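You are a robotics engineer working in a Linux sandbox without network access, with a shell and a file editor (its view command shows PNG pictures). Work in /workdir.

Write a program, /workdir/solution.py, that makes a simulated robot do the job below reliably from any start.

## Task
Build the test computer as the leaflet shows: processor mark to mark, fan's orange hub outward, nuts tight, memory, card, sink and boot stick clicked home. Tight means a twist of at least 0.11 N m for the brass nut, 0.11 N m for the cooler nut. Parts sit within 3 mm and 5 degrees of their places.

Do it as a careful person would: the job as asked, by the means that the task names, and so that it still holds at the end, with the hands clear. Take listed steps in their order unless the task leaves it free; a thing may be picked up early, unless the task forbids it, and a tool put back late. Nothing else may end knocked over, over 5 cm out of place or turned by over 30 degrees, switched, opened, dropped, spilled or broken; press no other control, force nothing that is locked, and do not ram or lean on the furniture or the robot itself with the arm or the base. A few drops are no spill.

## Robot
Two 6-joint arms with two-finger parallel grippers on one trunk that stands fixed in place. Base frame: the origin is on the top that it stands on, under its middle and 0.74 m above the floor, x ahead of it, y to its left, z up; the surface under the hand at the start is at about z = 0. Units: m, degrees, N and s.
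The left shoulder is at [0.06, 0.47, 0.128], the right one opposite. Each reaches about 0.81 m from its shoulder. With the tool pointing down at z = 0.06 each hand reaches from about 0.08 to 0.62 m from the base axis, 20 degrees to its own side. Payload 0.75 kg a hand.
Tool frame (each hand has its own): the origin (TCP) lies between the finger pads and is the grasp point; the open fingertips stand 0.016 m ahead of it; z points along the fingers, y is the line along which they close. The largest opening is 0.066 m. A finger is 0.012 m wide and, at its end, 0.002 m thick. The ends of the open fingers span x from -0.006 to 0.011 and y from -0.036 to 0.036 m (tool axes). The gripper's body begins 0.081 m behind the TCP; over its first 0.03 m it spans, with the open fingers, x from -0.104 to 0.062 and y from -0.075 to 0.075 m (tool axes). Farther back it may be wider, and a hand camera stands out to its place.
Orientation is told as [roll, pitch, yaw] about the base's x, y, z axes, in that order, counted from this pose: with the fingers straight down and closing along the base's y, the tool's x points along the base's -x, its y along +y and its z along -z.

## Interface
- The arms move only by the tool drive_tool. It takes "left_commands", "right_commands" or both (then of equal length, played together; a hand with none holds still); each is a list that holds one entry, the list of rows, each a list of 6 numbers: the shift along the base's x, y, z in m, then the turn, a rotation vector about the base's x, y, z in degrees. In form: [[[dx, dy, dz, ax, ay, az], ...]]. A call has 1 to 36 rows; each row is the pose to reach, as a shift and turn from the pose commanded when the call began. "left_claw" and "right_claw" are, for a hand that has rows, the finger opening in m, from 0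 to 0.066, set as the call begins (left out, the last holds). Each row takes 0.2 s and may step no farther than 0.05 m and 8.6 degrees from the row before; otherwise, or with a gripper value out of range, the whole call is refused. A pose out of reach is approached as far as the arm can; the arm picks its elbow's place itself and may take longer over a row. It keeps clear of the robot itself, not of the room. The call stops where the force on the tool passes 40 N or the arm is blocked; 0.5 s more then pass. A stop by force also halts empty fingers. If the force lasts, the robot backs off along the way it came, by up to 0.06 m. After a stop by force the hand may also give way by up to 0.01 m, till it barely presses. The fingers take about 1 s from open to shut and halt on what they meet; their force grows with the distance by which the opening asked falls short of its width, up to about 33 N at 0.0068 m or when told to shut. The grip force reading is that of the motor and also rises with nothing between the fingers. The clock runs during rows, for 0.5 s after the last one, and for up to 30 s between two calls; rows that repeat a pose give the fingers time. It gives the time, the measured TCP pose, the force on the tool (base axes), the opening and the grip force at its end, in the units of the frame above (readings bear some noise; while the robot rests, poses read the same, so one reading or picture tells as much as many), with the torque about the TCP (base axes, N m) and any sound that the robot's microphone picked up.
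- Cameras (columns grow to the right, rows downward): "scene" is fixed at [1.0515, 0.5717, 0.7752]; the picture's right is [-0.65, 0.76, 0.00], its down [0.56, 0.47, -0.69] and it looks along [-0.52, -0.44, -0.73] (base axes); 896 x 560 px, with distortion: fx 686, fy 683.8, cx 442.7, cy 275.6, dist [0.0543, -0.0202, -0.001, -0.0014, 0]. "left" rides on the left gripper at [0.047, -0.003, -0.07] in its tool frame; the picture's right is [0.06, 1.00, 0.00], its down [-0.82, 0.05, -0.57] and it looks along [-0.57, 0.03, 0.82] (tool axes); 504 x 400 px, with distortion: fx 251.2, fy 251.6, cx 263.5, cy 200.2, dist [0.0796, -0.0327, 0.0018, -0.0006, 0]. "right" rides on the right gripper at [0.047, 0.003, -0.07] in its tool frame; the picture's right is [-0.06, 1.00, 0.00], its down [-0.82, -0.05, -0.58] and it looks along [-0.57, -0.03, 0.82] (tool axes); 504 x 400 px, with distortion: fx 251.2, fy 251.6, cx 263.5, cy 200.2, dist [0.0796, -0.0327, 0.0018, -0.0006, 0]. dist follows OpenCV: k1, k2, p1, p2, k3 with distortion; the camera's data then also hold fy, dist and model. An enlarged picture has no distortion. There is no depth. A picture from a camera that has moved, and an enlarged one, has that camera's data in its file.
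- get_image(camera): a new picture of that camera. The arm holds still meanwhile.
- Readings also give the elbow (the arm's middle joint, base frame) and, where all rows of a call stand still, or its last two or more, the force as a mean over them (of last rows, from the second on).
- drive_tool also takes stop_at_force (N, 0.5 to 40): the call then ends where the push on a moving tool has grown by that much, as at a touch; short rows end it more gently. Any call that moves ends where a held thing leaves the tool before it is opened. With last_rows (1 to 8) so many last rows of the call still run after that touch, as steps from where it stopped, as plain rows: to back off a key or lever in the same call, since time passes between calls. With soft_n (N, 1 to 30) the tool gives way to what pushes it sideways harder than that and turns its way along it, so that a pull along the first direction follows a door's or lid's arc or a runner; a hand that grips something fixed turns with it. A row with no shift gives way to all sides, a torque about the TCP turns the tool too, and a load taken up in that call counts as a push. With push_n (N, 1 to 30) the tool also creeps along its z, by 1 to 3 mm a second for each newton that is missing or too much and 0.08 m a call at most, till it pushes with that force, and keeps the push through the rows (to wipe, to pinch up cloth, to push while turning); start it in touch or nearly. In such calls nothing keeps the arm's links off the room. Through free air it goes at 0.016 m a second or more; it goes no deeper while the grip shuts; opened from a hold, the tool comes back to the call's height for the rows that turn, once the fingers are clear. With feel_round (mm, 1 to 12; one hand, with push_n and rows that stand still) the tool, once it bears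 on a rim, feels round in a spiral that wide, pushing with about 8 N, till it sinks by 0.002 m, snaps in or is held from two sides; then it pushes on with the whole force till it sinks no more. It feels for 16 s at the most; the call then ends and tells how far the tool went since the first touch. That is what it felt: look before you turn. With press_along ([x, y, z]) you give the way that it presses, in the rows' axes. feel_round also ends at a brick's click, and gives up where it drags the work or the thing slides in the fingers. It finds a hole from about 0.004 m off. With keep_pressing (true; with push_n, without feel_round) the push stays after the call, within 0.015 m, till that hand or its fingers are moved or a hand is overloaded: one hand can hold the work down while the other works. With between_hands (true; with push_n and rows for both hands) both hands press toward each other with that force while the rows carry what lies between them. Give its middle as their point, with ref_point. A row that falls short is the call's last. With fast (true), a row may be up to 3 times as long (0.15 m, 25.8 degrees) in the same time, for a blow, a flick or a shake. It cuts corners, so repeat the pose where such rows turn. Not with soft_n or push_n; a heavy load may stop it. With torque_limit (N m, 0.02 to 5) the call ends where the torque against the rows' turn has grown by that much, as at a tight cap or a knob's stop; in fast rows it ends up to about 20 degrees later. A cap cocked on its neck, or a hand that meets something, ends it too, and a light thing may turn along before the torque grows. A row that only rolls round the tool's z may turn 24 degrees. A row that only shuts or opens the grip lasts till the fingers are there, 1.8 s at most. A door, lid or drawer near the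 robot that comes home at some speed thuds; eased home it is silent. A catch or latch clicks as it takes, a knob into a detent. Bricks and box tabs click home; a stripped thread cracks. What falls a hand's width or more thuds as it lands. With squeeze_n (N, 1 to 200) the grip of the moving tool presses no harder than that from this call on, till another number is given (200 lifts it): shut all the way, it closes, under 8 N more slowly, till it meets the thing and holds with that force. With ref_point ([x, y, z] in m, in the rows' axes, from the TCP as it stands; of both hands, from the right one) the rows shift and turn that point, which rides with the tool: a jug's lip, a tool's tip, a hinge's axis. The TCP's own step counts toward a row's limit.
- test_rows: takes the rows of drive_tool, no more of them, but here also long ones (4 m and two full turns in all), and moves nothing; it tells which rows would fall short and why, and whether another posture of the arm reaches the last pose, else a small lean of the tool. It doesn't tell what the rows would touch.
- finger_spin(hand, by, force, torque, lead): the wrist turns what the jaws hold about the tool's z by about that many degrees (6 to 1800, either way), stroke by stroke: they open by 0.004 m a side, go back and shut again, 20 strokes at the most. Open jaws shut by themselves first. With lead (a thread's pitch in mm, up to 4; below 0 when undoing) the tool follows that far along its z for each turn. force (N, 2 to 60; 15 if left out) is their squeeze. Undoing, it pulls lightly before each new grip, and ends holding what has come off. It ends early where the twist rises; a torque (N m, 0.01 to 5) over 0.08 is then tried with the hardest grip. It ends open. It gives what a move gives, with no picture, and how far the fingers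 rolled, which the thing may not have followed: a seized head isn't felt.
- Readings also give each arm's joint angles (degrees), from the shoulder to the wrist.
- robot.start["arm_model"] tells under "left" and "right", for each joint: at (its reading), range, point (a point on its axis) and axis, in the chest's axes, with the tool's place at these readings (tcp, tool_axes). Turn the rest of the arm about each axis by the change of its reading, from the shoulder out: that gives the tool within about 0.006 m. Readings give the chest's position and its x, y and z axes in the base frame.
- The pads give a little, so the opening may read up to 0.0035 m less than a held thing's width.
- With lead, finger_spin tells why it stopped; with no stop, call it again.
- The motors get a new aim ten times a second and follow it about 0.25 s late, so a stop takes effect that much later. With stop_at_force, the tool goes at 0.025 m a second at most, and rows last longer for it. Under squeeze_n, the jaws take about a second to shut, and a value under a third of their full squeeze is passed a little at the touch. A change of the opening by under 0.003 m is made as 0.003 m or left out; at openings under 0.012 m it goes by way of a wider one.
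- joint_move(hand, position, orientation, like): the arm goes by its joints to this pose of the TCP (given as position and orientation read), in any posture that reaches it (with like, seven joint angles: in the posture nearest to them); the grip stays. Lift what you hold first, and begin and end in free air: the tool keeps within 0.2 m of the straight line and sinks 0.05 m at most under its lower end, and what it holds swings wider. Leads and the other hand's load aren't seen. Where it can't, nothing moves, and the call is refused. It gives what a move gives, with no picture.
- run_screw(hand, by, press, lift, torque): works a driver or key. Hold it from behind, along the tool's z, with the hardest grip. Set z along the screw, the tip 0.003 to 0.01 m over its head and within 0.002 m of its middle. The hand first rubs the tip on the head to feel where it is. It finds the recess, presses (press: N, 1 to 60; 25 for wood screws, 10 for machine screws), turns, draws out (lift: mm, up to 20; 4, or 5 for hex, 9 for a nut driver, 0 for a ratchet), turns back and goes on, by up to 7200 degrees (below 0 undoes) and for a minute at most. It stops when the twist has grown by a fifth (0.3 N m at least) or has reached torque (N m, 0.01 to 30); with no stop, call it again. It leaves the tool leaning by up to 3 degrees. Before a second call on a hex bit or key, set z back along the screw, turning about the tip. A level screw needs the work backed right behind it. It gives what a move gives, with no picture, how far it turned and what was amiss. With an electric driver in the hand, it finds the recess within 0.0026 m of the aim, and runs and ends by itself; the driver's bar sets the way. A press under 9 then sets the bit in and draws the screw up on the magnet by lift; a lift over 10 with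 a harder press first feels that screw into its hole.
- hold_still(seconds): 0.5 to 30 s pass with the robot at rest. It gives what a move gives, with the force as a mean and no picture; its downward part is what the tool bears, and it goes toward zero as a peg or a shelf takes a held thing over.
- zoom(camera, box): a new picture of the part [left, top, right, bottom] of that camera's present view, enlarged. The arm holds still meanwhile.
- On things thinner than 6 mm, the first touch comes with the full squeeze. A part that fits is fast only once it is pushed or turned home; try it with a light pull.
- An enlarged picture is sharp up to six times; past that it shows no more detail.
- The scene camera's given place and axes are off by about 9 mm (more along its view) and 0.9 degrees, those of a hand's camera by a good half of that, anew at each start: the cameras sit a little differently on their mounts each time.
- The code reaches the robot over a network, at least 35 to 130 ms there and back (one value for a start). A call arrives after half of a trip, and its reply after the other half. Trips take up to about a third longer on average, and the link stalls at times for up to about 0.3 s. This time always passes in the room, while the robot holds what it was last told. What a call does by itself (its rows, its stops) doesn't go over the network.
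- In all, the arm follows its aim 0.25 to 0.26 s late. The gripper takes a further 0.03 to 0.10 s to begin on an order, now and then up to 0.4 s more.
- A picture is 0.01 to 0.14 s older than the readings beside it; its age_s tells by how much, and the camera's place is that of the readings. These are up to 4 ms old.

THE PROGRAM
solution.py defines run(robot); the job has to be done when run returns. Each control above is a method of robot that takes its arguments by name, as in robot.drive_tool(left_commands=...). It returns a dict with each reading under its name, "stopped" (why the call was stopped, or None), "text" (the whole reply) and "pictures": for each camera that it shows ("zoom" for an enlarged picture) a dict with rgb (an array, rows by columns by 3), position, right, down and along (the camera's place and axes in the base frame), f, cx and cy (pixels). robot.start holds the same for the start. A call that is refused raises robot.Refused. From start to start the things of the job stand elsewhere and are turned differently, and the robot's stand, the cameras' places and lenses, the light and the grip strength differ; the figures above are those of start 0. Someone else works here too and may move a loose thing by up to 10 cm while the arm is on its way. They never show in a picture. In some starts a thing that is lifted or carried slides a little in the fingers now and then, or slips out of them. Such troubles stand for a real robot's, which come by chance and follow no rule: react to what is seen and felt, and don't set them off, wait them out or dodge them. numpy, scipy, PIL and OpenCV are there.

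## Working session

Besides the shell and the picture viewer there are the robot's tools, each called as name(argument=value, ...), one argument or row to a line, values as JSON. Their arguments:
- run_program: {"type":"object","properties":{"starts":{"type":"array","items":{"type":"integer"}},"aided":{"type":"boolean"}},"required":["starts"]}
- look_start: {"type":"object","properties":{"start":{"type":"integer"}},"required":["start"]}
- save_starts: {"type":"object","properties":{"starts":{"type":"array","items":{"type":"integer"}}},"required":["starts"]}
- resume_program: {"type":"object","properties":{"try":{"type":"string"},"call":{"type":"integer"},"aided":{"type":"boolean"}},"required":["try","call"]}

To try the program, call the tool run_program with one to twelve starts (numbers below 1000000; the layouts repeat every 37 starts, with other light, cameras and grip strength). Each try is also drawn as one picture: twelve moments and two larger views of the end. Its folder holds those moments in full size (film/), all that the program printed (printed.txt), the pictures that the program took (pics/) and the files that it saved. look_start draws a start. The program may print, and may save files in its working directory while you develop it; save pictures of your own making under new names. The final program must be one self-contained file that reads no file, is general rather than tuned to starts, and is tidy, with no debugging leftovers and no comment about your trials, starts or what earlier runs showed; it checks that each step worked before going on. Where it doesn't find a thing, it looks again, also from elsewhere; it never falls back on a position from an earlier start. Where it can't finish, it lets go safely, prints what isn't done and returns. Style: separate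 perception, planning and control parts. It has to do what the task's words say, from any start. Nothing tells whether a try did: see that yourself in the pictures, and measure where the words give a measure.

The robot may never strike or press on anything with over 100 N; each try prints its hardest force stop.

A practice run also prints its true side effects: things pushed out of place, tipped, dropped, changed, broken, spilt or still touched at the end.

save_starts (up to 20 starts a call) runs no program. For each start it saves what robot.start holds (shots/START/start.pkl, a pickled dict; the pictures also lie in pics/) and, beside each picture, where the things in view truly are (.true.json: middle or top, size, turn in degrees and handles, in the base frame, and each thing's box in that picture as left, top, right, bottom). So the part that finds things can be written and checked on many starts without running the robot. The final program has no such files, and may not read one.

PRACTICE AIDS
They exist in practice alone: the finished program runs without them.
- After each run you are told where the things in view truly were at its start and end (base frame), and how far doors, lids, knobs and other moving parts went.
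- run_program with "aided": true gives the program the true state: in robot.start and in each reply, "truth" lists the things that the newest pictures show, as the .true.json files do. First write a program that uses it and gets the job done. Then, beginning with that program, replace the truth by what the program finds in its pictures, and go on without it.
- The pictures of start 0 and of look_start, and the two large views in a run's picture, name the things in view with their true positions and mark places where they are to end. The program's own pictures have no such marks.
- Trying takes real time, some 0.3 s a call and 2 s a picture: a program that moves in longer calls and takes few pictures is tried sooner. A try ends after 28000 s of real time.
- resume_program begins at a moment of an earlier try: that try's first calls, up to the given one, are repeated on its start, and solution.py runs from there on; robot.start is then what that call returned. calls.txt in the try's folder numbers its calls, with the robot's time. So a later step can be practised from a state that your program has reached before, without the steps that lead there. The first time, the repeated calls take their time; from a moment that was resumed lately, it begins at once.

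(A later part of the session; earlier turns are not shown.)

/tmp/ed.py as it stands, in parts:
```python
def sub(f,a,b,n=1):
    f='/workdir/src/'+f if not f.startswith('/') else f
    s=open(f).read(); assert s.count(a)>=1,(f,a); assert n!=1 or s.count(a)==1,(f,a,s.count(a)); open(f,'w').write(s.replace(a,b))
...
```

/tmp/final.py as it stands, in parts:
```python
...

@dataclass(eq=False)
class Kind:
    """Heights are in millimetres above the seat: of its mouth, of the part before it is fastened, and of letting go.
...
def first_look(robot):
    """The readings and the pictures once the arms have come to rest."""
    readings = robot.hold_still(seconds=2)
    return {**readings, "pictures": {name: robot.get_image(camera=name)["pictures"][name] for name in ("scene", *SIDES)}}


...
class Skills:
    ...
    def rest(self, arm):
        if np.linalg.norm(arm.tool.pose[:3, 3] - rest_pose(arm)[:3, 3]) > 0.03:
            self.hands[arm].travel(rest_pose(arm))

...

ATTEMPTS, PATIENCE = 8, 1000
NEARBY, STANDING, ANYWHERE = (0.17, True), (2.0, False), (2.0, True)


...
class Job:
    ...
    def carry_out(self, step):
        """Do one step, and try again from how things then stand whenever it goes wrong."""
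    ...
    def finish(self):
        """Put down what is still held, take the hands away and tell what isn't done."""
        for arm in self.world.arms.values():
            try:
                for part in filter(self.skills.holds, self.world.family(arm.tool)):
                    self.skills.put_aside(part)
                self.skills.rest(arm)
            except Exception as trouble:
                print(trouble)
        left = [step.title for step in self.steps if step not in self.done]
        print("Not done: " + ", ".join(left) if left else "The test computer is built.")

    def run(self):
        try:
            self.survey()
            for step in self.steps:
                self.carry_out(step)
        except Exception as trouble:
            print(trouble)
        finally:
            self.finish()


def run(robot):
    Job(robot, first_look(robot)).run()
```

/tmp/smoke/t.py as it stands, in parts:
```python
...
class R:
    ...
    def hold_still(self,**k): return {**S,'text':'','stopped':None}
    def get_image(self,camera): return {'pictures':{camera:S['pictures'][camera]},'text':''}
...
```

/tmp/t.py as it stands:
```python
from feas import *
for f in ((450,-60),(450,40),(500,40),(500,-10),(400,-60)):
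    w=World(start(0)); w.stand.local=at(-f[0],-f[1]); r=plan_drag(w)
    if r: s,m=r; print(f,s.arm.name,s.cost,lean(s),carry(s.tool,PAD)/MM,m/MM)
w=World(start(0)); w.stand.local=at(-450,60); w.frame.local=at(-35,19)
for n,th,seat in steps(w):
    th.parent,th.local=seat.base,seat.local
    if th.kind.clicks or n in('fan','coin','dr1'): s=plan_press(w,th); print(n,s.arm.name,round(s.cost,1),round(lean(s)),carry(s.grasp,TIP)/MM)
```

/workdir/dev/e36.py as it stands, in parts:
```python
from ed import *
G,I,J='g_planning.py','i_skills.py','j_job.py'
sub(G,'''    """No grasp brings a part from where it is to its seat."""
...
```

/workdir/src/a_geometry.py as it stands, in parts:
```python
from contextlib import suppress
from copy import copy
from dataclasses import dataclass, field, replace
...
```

```bash
cd /workdir; sed -n '/def raise_flat/,/def lower/p' src/i_skills.py; cat src/f_eyes.py
```

```text
    def raise_flat(self, part):
        """Take up a part that lies on its broad side, turning it about its far edge."""
        swing = (plan_rearing if part.kind is CARD else plan_scoop)(self.world, part)
        note("SWING", swing.arm.name, swing.cost, dd(at(), swing.before), dd(at(), swing.after), swing.tools[0][:3, 2], swing.tools[-1][:3, 2])
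        hand, start = self.use(swing.arm), inverse(swing.before) @ swing.tools[0]
        swing.arm.tried.append(swing.tools[0])
        if part.kind is CARD:
            self.straddle(hand, part, Stance(swing.arm, start, 0, swing.before, 0), opened(0, 8 * MM))
            hand.shut()
        else:
            self.slip_under(hand, part, start)
        tools = shift(-hand.miss(part.pose @ start)[:3]) @ part.pose @ inverse(swing.before) @ swing.tools
        part.haunts.append(part.pose)
        hand.follow(hand.arm.joints_for(tools[1:])[0], longest=10 * MM, shortest=5 * MM, free=False)
        note("swung", hand.miss(tools[-1])[:3] / MM, hand.force, hand.arm.opening / MM)
        grasp = inverse(swing.after) @ swing.tools[-1]
        self.estimate.attach(part, self.world.table, hand.tool @ inverse(grasp), ASTRAY)
        self.grip(hand, part, Stance(swing.arm, grasp, swing.width, part.pose, 0))
        hand.slide(raised(0.03)(hand.tool))
        self.estimate.loosen(part, self.in_hand(part, SLID))
        self.check_held(hand, part)
        note("raised", hand.force, hand.arm.opening / MM, dd(inverse(grasp), part.local))

    def pass_over(self, part, giving, taking):
        """One hand holds a part out and the other takes it."""
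        giver, taker = self.use(giving.arm), self.hands[taking.arm]
        giver.travel(self.tool_for(part, giving.place))
        self.check_held(giver, part)
        taker.travel(backed(part.pose @ taking.grasp, 0.04), meeting_opening(part.shape, giving, taking))
        for _ in range(3):
            for distance in (0.02, 0.0):
                self.eyes.inspect(taker.name, part, None, effort=2)
                target = backed(part.pose @ taking.grasp, distance)
                left = taker.settle(target, 0.8 * MM, carry(target, PAD), tries=3, wary=True)
                note("meet", left / MM, taker.arm.opening / MM, taker.force, giver.force)
            if left < 2.5 * MM:
                break
            taker.nudge(backed(target, 0.025))
            self.check_held(giver, part)
            self.eyes.inspect("scene", part, None, effort=2)
        else:
            taker.slide(backed(taker.tool, 0.03))
            raise Trouble(f"the hands don't meet at the {part.name}")
        self.grip(taker, part, taking)
        giver.open(opened(giving.width, LEAVING))
        giver.slide(backed(giver.tool, 0.05))
        self.check_held(taker, part)
        note("passed", dd(inverse(taking.grasp), part.local))

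    def offset(self, part, seat):
        """How far a part's foot is from its seat."""
        return carry(part.pose, seat.heel) - carry(seat.pose, seat.heel)

    def sight(self, hand, part, seat, cameras=2, slack=SLIPPED):
        """Look from the hand and from the scene camera how a held part stands to its seat."""
        self.estimate.loosen(self.world.frame, JOSTLED)
        self.estimate.loosen(part, self.in_hand(part, slack))
        seen = np.array([self.eyes.inspect(camera, part, seat.base, places=[seat.pose], effort=1 if slack is SLIPPED else 3)
                         for camera in (hand.name, "scene")[:cameras]])
        if not seen[:, 1].any():
            self.check_held(hand, part)
        note("sight", seen.ravel() * 1, dd(seat.pose, part.pose))
        return seen[:, 0].any()

    def lower(self, hand, part, seat, height, force, aside=np.zeros(3), sideways=0.0):
# ======================================================================================
# Perception: taking pictures and finding the things in them
# ======================================================================================

JOSTLED = spread((0.5, 0.5, 0.05), (0.02, 0.02, 0.2))
SHOVED = spread((45, 45, 0.05), (0.02, 0.02, 8))
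ASTRAY = spread((3, 3, 2), (4, 4, 6))
TUMBLED = spread((4, 4, 4), (9, 9, 10))
TILTS = np.array([0 * X] + [rot(Z * turn * DEG) @ X * tilt * DEG for tilt in (8, 18, 30, 45) for turn in range(0, 360, 45)])
BENCH_LOW, BENCH_HIGH = np.array([-0.33, -0.56]), np.array([0.22, 0.56])


def first_look(robot):
    """The readings and the pictures once the arms have come to rest."""
    readings = robot.hold_still(seconds=2)
    return {**readings, "pictures": {name: robot.get_image(camera=name)["pictures"][name] for name in ("scene", *SIDES)}}


class Eyes:
    """Takes pictures and lets them correct the estimate."""

    def __init__(self, robot, world, start):
        self.robot, self.world, self.estimate = robot, world, world.estimate
        cameras = {"scene": world.scene, **{name: arm.camera for name, arm in world.arms.items()}}
        self.plain = {name: View(start["pictures"][name], camera) for name, camera in cameras.items()}

    def view(self, name, points=None, closest=6.0):
        """A picture from the scene camera or a hand's, enlarged on some points if they are given."""
        plain = self.plain[name]
        size, middle = plain.size, plain.size / 2
        if points is not None:
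            plain.pose = plain.camera.pose
            pixels = plain.project(points)[0]
            size = plain.size * np.clip(1.1 * (np.ptp(pixels, axis=0) / plain.size).max(), 1 / closest, 1)
            middle = np.clip((pixels.min(axis=0) + pixels.max(axis=0)) / 2, size / 2, plain.size - size / 2)
        box = np.round(np.r_[middle - size / 2, middle + size / 2]).astype(int).tolist()
        for _ in range(3):
            picture = self.robot.zoom(camera=name, box=box)["pictures"]["zoom"]
            crept = 0 if name == "scene" else self.world.arms[name].read_camera(picture)
            note("crept", crept / MM) if crept > 0.6 * MM else None
            if crept < 1.2 * MM:
                break
        return View(picture, plain.camera)

    def close_up(self, name, shape, places, margin=0.025):
        corners = np.concatenate([carry(place, shape.corners) for place in places])
        return self.view(name, np.concatenate([corners + margin * way for way in (X, -X, Y, -Y)]))

    def occluders(self, view, things):
        bodies = self.world.bodies(things) + [arm.plinth for arm in self.world.arms.values()]
        for arm in self.world.arms.values():
            own = view.camera is arm.camera
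            bodies += hand_bodies(arm.tool.pose, arm.opening)[:4] if own else arm.bodies()
        return bodies

    def match(self, view, root, things, effort=1):
        view.pose = view.camera.pose
        trace = tracer(view, [thing.body for thing in things], self.occluders(view, things))
        points = trace(at(), 8, 100).points
        centre = points.mean(axis=0) if len(points) else root.pose[:3, 3]
        return fit(view, trace, centre, self.estimate.doubt(root, view.camera, centre), effort)

    def measure(self, view, root, things=None, slack=None, effort=1, least=0.45):
        """Fit things that hang together with root, which may have moved by slack. Tells whether they were seen."""
        things = self.world.family(root) if things is None else things
        if slack is not None:
            self.estimate.loosen(root, slack)
        found = self.match(view, root, things, effort)
        seen = found.count >= 25 and found.support >= least and found.surprise < 7
        note("measure", view, root, things, found, seen)
        if seen:
            self.estimate.update(root, view.camera, found)
        elif slack is not None:
            self.estimate.loosen(root, -slack)
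        view.pose = view.camera.pose
        return seen

    def measure_fingers(self, view, arm, effort=1):
        """Learn where the camera sits on the hand from the fingers in its picture."""
        view.pose, centre = arm.camera.pose, arm.tool.pose[:3, 3]
        found = fit(view, finger_tracer(view, arm.tool.pose, arm.opening), centre,
                    self.estimate.doubt(arm.tool, arm.camera, centre), effort)
        note("fingers", view, arm.tool, [], found, found.support > 0.6)
        if found.support > 0.6:
            found.information /= 4
            self.estimate.update(arm.tool, arm.camera, found)
        return found.support > 0.6

    def fixtures(self, without=()):
        """The trays and what stands untouched in their holders."""
        world = self.world
        return [world.table] + [thing for thing in world.things[2:]
                                if thing.known and thing.parent is world.table and thing not in without and not thing.moved]

    def bearings(self, view, base, part):
        """Fit what is round a part's place on a base. Tells whether that was seen."""
        world = self.world
        if base is world.table:
            return self.measure(view, base, self.fixtures([part]))
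        on_frame = [thing for thing in world.family(world.frame) if thing is not part]
        on_board = [thing for thing in on_frame if world.board in thing.lineage()]
        seen = bool(on_board) and self.measure(view, world.board, on_board, least=0.36)
        if base is world.frame:
            self.estimate.loosen(world.board, JOSTLED * bool(on_board))
            seen |= self.measure(view, base, [thing for thing in on_frame if thing not in on_board])
        return seen

    def inspect(self, camera, part, base, slack=None, places=(), effort=1, least=0.45):
        """One picture of a part, of other places for it and of what is round them. Tells what of it was seen."""
        view = self.close_up(camera, part.shape, (part.pose, *places), 0.025 if effort < 5 else 0.06)
        placed = base is not None and self.bearings(view, base, part)
        return placed, self.measure(view, part, slack=slack, effort=effort, least=least)

    def find_frame(self):
        """Find the frame anew in the scene camera's view, even if it has been moved."""
        frame = self.world.frame
        view = self.close_up("scene", frame.shape, [frame.pose], 0.06)
        return any(self.measure(view, frame, slack=slack, effort=effort, least=0.5) for slack, effort in ((16 * JOSTLED, 3), (SHOVED, 12)))

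    def confirm(self, camera, part, slack=World.RESTING):
        """Whether a part that no hand holds is seen about where it is thought to be."""
        self.estimate.loosen(self.world.frame, JOSTLED)
        return self.inspect(camera, part, part.parent, slack)[1] or self.inspect(camera, part, part.parent, ASTRAY, effort=3)[1]

    def guesses(self, clues, part, near, reach, fallen):
        """Poses that a view suggests for a part within reach of a point. Fallen parts may lie any way."""
        kind, spacing = part.kind, np.clip(part.kind.size / 3.5, 3.5 * MM, 12 * MM)
        spots = np.array(list(product(*map(np.arange, BENCH_LOW, BENCH_HIGH, [spacing] * 2))))
        spots = spots[np.linalg.norm(spots - near[:2], axis=1) < reach]
        attitudes = [axes for axes in kind.attitudes if fallen or not kind.stands or axes[2, 2] > 0.99]
        relief = Relief(self.world.bodies([part]), BENCH_LOW, BENCH_HIGH)
        if kind.stands and not fallen:
            spots = spots[relief.under(spots) < (TRAY_RIM + 1) * MM]
        found = likely_places(clues, relief, part.shape, attitudes, TILTS if fallen else TILTS[:1], spots, 10 if fallen else 8)
        across, up = 0.7 * spacing / MM, max(0.5 * spacing / MM, 2.5) if fallen else 1
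        doubt = spread((across, across, up), (8, 8, 10) if fallen else (1, 1, 10))
        haunts = part.haunts + [place for last in part.haunts[-1:] for place in landings(relief, part.shape, last)]
        return found + [place for place in haunts if np.linalg.norm(place[:2, 3] - near[:2]) < reach + kind.size], doubt

    def spot(self, camera, view, parts, near, reach, fallen=False, ruled_out=()):
        """Look in a view for parts whose places aren't known, but not at points that have been ruled out."""
        if not parts:
            return
        clues = Clues(view, self.occluders(view, []))
        for other in self.world.parts:
            if other.known and any(other.kind.size == part.kind.size for part in parts):
                clues.explain(other.body)
        for part in parts:
            last = part.pose
            guesses, doubt = self.guesses(clues, part, near, reach, fallen)
            guesses = [place for place in guesses if all(
                np.linalg.norm(carry(place, part.kind.middle) - point) > 0.012 for point in ruled_out)]
            if self.pick_out(camera, clues, part, guesses, doubt):
                part.known, part.moved = True, part.moved or np.abs(part.pose - last)[:3, 3].max() > 3 * MM
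                clues.explain(part.body)
            else:
                part.local = last

    def sight_of(self, camera, part):
        """A picture of where a part seems to lie, with the camera's place put right by the things round it."""
        view = self.close_up(camera, part.shape, [part.pose], 0.045)
        self.measure(view, self.world.table, self.fixtures([part]))
        self.measure(view, self.world.frame, slack=JOSTLED)
        return Clues(view, self.occluders(view, [part]))

    def locate(self, part, sights):
        """Settle from several pictures how a part lies. Tells whether they bear it out."""
        def merit(found):
            """A nut looks much the same either way up, but only one way lets it rest on the ground."""
            points = carry(found.place, part.shape.skin * [0.8, 0.8, 1])
            afloat = abs((points[:, 2] - relief.under(points)).min())
            return found.merit + part.kind.screws * (0.03 * found.place[2, 2] - 0.06 * np.clip(afloat / MM - 1, 0, 2))

        guesses, doubt = [part.pose], TUMBLED + spread(40 * part.kind.size, 0)
        relief = Relief(self.world.bodies([part]), BENCH_LOW, BENCH_HIGH)
        for sight in sights[:2]:
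            guesses += self.guesses(sight, part, part.middle, 0.015 + 0.3 * part.kind.size, True)[0][:6]
        best = max((fit_in_all(sights, part.shape, place, doubt) for place in guesses),
                   key=lambda found: found.merit + 0.03 * found.place[2, 2])
        flips = [turn_about(axis * np.pi, part.kind.middle) for axis in (X, Y, Z) if part.kind.size > 0.04]
        flips += [NUT_FLIP] * part.kind.screws
        best = max([best] + [fit_in_all(sights, part.shape, best.place @ flip, doubt) for flip in flips],
                   key=lambda found: merit(found) - 0.01 * (found is not best))
        place = part.kind.righted(best.place)
        note("locate", part.name, len(guesses), best.support, best.colours, best.witnesses, dd(at(), place))
        self.estimate.attach(part, self.world.table, place, restated(best.doubt + spread(0.7, 0.5), place[:3, :3].T, part.kind.middle))
        miscoloured = best.colours < -0.7 and (best.support < 0.7 or part.kind.screws)
        return best.support + 0.06 * np.clip(best.colours, 0, 1) > 0.52 and not miscoloured and best.witnesses >= 2

    def pick_out(self, camera, clues, part, guesses, doubt):
        """Fit a part at each guessed pose, and try the best fits in a picture of their own."""
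        def put(place, share):
            self.estimate.attach(part, self.world.table, place, restated(doubt * share, place[:3, :3].T, part.kind.middle))

        fits, rivals = [], {other.shape for other in self.world.parts if other.kind.size == part.kind.size}
        for guess in guesses:
            put(guess, 1)
            found = self.match(clues.view, part, [part], 4 if part.kind.size > 0.1 else 2)
            place = found.change @ guess
            colours = {shape: clues.score(shape, place[:3, :3], place[None, :3, 3], 0.2)[0] for shape in rivals}
            note("guess", part.name, np.round(place[:3, 3] / MM), found.support, found.count, colours[part.shape], max(colours.values())) if found.support > 0.45 else None
            coloured = max(colours, key=colours.get) is part.shape and colours[part.shape] > (0.5 if found.count < 150 else -1)
            coloured |= found.count >= 150 and found.support > 0.7 and len(rivals) == 1
            in_view = clues.view.inside(clues.view.project(carry(place, part.shape.corners))[0]).mean() > 0.7
            if found.count >= 10 and found.support > 0.52 and coloured and in_view:
                fits.append((found.support + 0.1 * colours[part.shape], place))
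        for _, place in sorted(fits, key=lambda entry: -entry[0])[:3]:
            put(place, 0.2)
            if self.measure(self.close_up(camera, part.shape, [place], 0.015), part, [part], effort=2, least=0.52):
                return True
        return False

    def tell_apart(self, camera, part):
        """Turn a part into that one of its look-alike poses whose colours suit a picture. Tells whether the picture settles it."""
        view = self.close_up(camera, part.shape, [part.pose], 0.03)
        self.measure(view, part, slack=World.RESTING)
        scores, count = Clues(view, self.occluders(view, [part])).contest(part.shape, [part.pose @ turn for turn in part.kind.twins])
        second, best = np.sort(scores)[-2:]
        note("twins", part.name, camera, scores, count)
        settled = best - second > max(1.2 * count / len(scores), 160)
        if settled and scores.argmax():
            self.estimate.attach(part, part.parent, part.local @ part.kind.twins[scores.argmax()], 4 * World.RESTING)
        return settled
```

```bash
cd /workdir; cat > solution.py <<'E'
import time
def run(robot):
    a, b = time.monotonic(), time.time()
    robot.hold_still(seconds=1)
    robot.get_image(camera="scene")
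    print(time.monotonic() - a, time.time() - b, time.strftime("%d %H:%M:%S", time.gmtime(time.time())))
E
cat > dev/e38.py <<'E'
from ed import *
sub('a_geometry.py','from contextlib import suppress\n','import time\nfrom contextlib import suppress\n')
sub('j_job.py','''ATTEMPTS, PATIENCE = 8, 1000
''','''ATTEMPTS, PATIENCE = 8, 1000
MOST_REAL_TIME = 10950
''')
sub('j_job.py','''@dataclass(eq=False)
class Step:''','''class OutOfTime(BaseException):
    """The time that the job may take is nearly up. Unlike a trouble, this isn't met with another attempt."""


class Watched:
    """Passes calls on to the robot, and breaks the job off at a picture while there is still time to put things down."""

    def __init__(self, robot):
        self.robot, self.end = robot, time.monotonic() + MOST_REAL_TIME

    def __getattr__(self, name):
        if name == "zoom" and time.monotonic() > self.end:
            self.end = np.inf
            raise OutOfTime("the time is up")
        return getattr(self.robot, name)


@dataclass(eq=False)
class Step:''')
sub('j_job.py','''                self.skills.rest(arm)
            except Exception as trouble:''','''                self.skills.rest(arm)
            except (Exception, OutOfTime) as trouble:''')
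sub('j_job.py','''                self.carry_out(step)
        except Exception as trouble:
            print(trouble)
        finally:
            self.finish()
''','''                self.carry_out(step)
        except (Exception, OutOfTime) as trouble:
            print(trouble)
        self.finish()
''')
sub('j_job.py','Job(robot, first_look(robot)).run()','Job(Watched(robot), first_look(robot)).run()')
E
./py dev/e38.py; python3 dev/build.py /tmp/final.py; grep -n "note(\|dd(\|DEBUG\|self.robot\b" /tmp/final.py | cut -c1-140; cat /tmp/smoke/t.py
```

```text
unused local trace spacing
unused local trace limit
undefined set() | lines 3717 | longest 139
1344:    def add(self, node, doubt):
1404:        self.shoulder = estimate.add(Node(stand, self.nominal), spread((3, 3, 1.5), (0.2, 0.2, 0.1)))
1405:        self.linkage = estimate.add(Linkage(self.shoulder), np.diag(np.radians([1.2, 0.5, 0.6, 3, 1.3, 2.7]) ** 2))
1406:        self.tool = estimate.add(Node(self.linkage, at()), self.WOBBLE)
1408:        self.camera = estimate.add(Node(self.tool, self.mount), spread((4, 4, 6.5), 0.4))
1471:        self.table = estimate.add(Thing("trays", trays(), None, at()), spread(0, 0))
1472:        self.stand = estimate.add(Node(self.table, at(-470)), spread((70, 70, 3), (0.2, 0.2, 2)))
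1473:        self.scene = estimate.add(Node(self.stand, camera_pose(start["pictures"]["scene"])), spread(9, 0.7))
1476:        self.leaflet = self._add("leaflet", leaflet(), at())
1477:        self.frame = self._add("frame", frame(), at(), doubt=spread((1, 1, 0.1), (0.05, 0.05, 0.4)))
1492:    def _add(self, name, shape, place, kind=None, doubt=RESTING):
1493:        self.things.append(self.estimate.add(Thing(name, shape, self.table, place, kind), doubt))
1498:        part = self._add(name, kind.shape, at(60, 320) if holder is None else holder, kind)
1573:        self.robot, self.world, self.estimate = robot, world, world.estimate
1588:            picture = self.robot.zoom(camera=name, box=box)["pictures"]["zoom"]
2602:        self.robot, self.world, self.arm, self.name = robot, world, arm, arm.name
2661:            self.reply = getattr(self.robot, name)(**arguments)
2662:        except self.robot.Refused as refusal:
3427:        self.robot, self.end = robot, time.monotonic() + MOST_REAL_TIME
3433:        return getattr(self.robot, name)
3464:        self.robot, self.world = robot, World(start)
3535:            self.oriented.add(part)
import sys,pickle; sys.path.insert(0,'/workdir'); import solution as s
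S=pickle.load(open('/workdir/shots/0/start.pkl','rb'))
class R:
    start=S
    class Refused(Exception): pass
    def hold_still(self,**k): return {**S,'text':'','stopped':None}
    def get_image(self,camera): return {'pictures':{camera:S['pictures'][camera]},'text':''}
    def __getattr__(self,n):
        def f(**k): raise RuntimeError('stub '+n)
        return f
s.run(R())
```

resume_program(
  try="027_start1037",
  call=1,
)

```text
start 1037: the program ran to its end; ended at 4 s after 2 calls; force stops 0; side effects: none; picture: runs/028_start1037/film.png
truly, at the start (base frame, m): test frame middle [0.45, -0.06, 0.074], turned 90.0 degrees; main board middle [0.517, -0.38, 0.035], turned 90.0 degrees; coin cell middle [0.597, 0.352, 0.014], turned 90.0 degrees; test processor middle [0.533, 0.175, 0.014], turned 90.0 degrees; contact frame middle [0.457, 0.18, 0.015], turned 90.0 degrees; tower cooler middle [0.36, 0.315, 0.058], turned 90.0 degrees; cooler fan middle [0.192, 0.219, 0.04], turned -104.0 degrees; slim drive middle [0.46, 0.24, 0.054], turned 90.0 degrees; slim drive middle [0.46, 0.28, 0.054], turned 90.0 degrees; brass nut middle [0.598, 0.232, 0.011], turned -9.0 degrees; brass nut middle [0.595, 0.199, 0.011], turned 90.0 degrees; chipset sink middle [0.593, 0.311, 0.013], turned -4.0 degrees; cooler nut middle [0.595, 0.273, 0.011], turned 90.0 degrees; cooler nut middle [0.493, 0.394, 0.007], turned -4.0 degrees; memory stick middle [0.495, 0.321, 0.024], turned 90.0 degrees; memory stick middle [0.495, 0.359, 0.024], turned 90.0 degrees
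truly, at the end (base frame, m): test frame middle [0.45, -0.06, 0.074], turned 90.0 degrees; main board middle [0.517, -0.38, 0.035], turned 90.0 degrees; coin cell middle [0.597, 0.352, 0.014], turned 90.0 degrees; test processor middle [0.533, 0.175, 0.014], turned 90.0 degrees; contact frame middle [0.457, 0.18, 0.015], turned 90.0 degrees; tower cooler middle [0.36, 0.315, 0.058], turned 90.0 degrees; cooler fan middle [0.192, 0.219, 0.04], turned -104.0 degrees; slim drive middle [0.46, 0.24, 0.054], turned 90.0 degrees; slim drive middle [0.46, 0.28, 0.054], turned 90.0 degrees; brass nut middle [0.598, 0.232, 0.011], turned -9.0 degrees; brass nut middle [0.595, 0.199, 0.011], turned 90.0 degrees; chipset sink middle [0.593, 0.311, 0.013], turned -4.0 degrees; cooler nut middle [0.595, 0.273, 0.011], turned 90.0 degrees; cooler nut middle [0.493, 0.394, 0.007], turned -4.0 degrees; memory stick middle [0.495, 0.321, 0.024], turned 90.0 degrees; memory stick middle [0.495, 0.359, 0.024], turned 90.0 degrees
8.13626910300809 8.136269807815552 30 03:21:19
```

```bash
cd /workdir; python3 dev/build.py && cp solution.py bak/solution_029.py && rm -rf bak/src_029 && cp -r src bak/src_029; cd /tmp/smoke && timeout 40 python3 t.py; tail -4 /workdir/solution.py
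```

```text
unused local trace spacing
unused local trace limit
undefined set() | lines 3717 | longest 139
stub drive_tool
stub drive_tool
stub drive_tool
Not done: main board, brass nut on the board, brass nut on the board, coin cell, chipset sink, processor, contact frame, tower cooler, cooler nut, cooler nut, fan, memory stick, memory stick, video card, brass nut on the post, boot stick, slim drive, slim drive


def run(robot):
    Job(Watched(robot), first_look(robot)).run()
```

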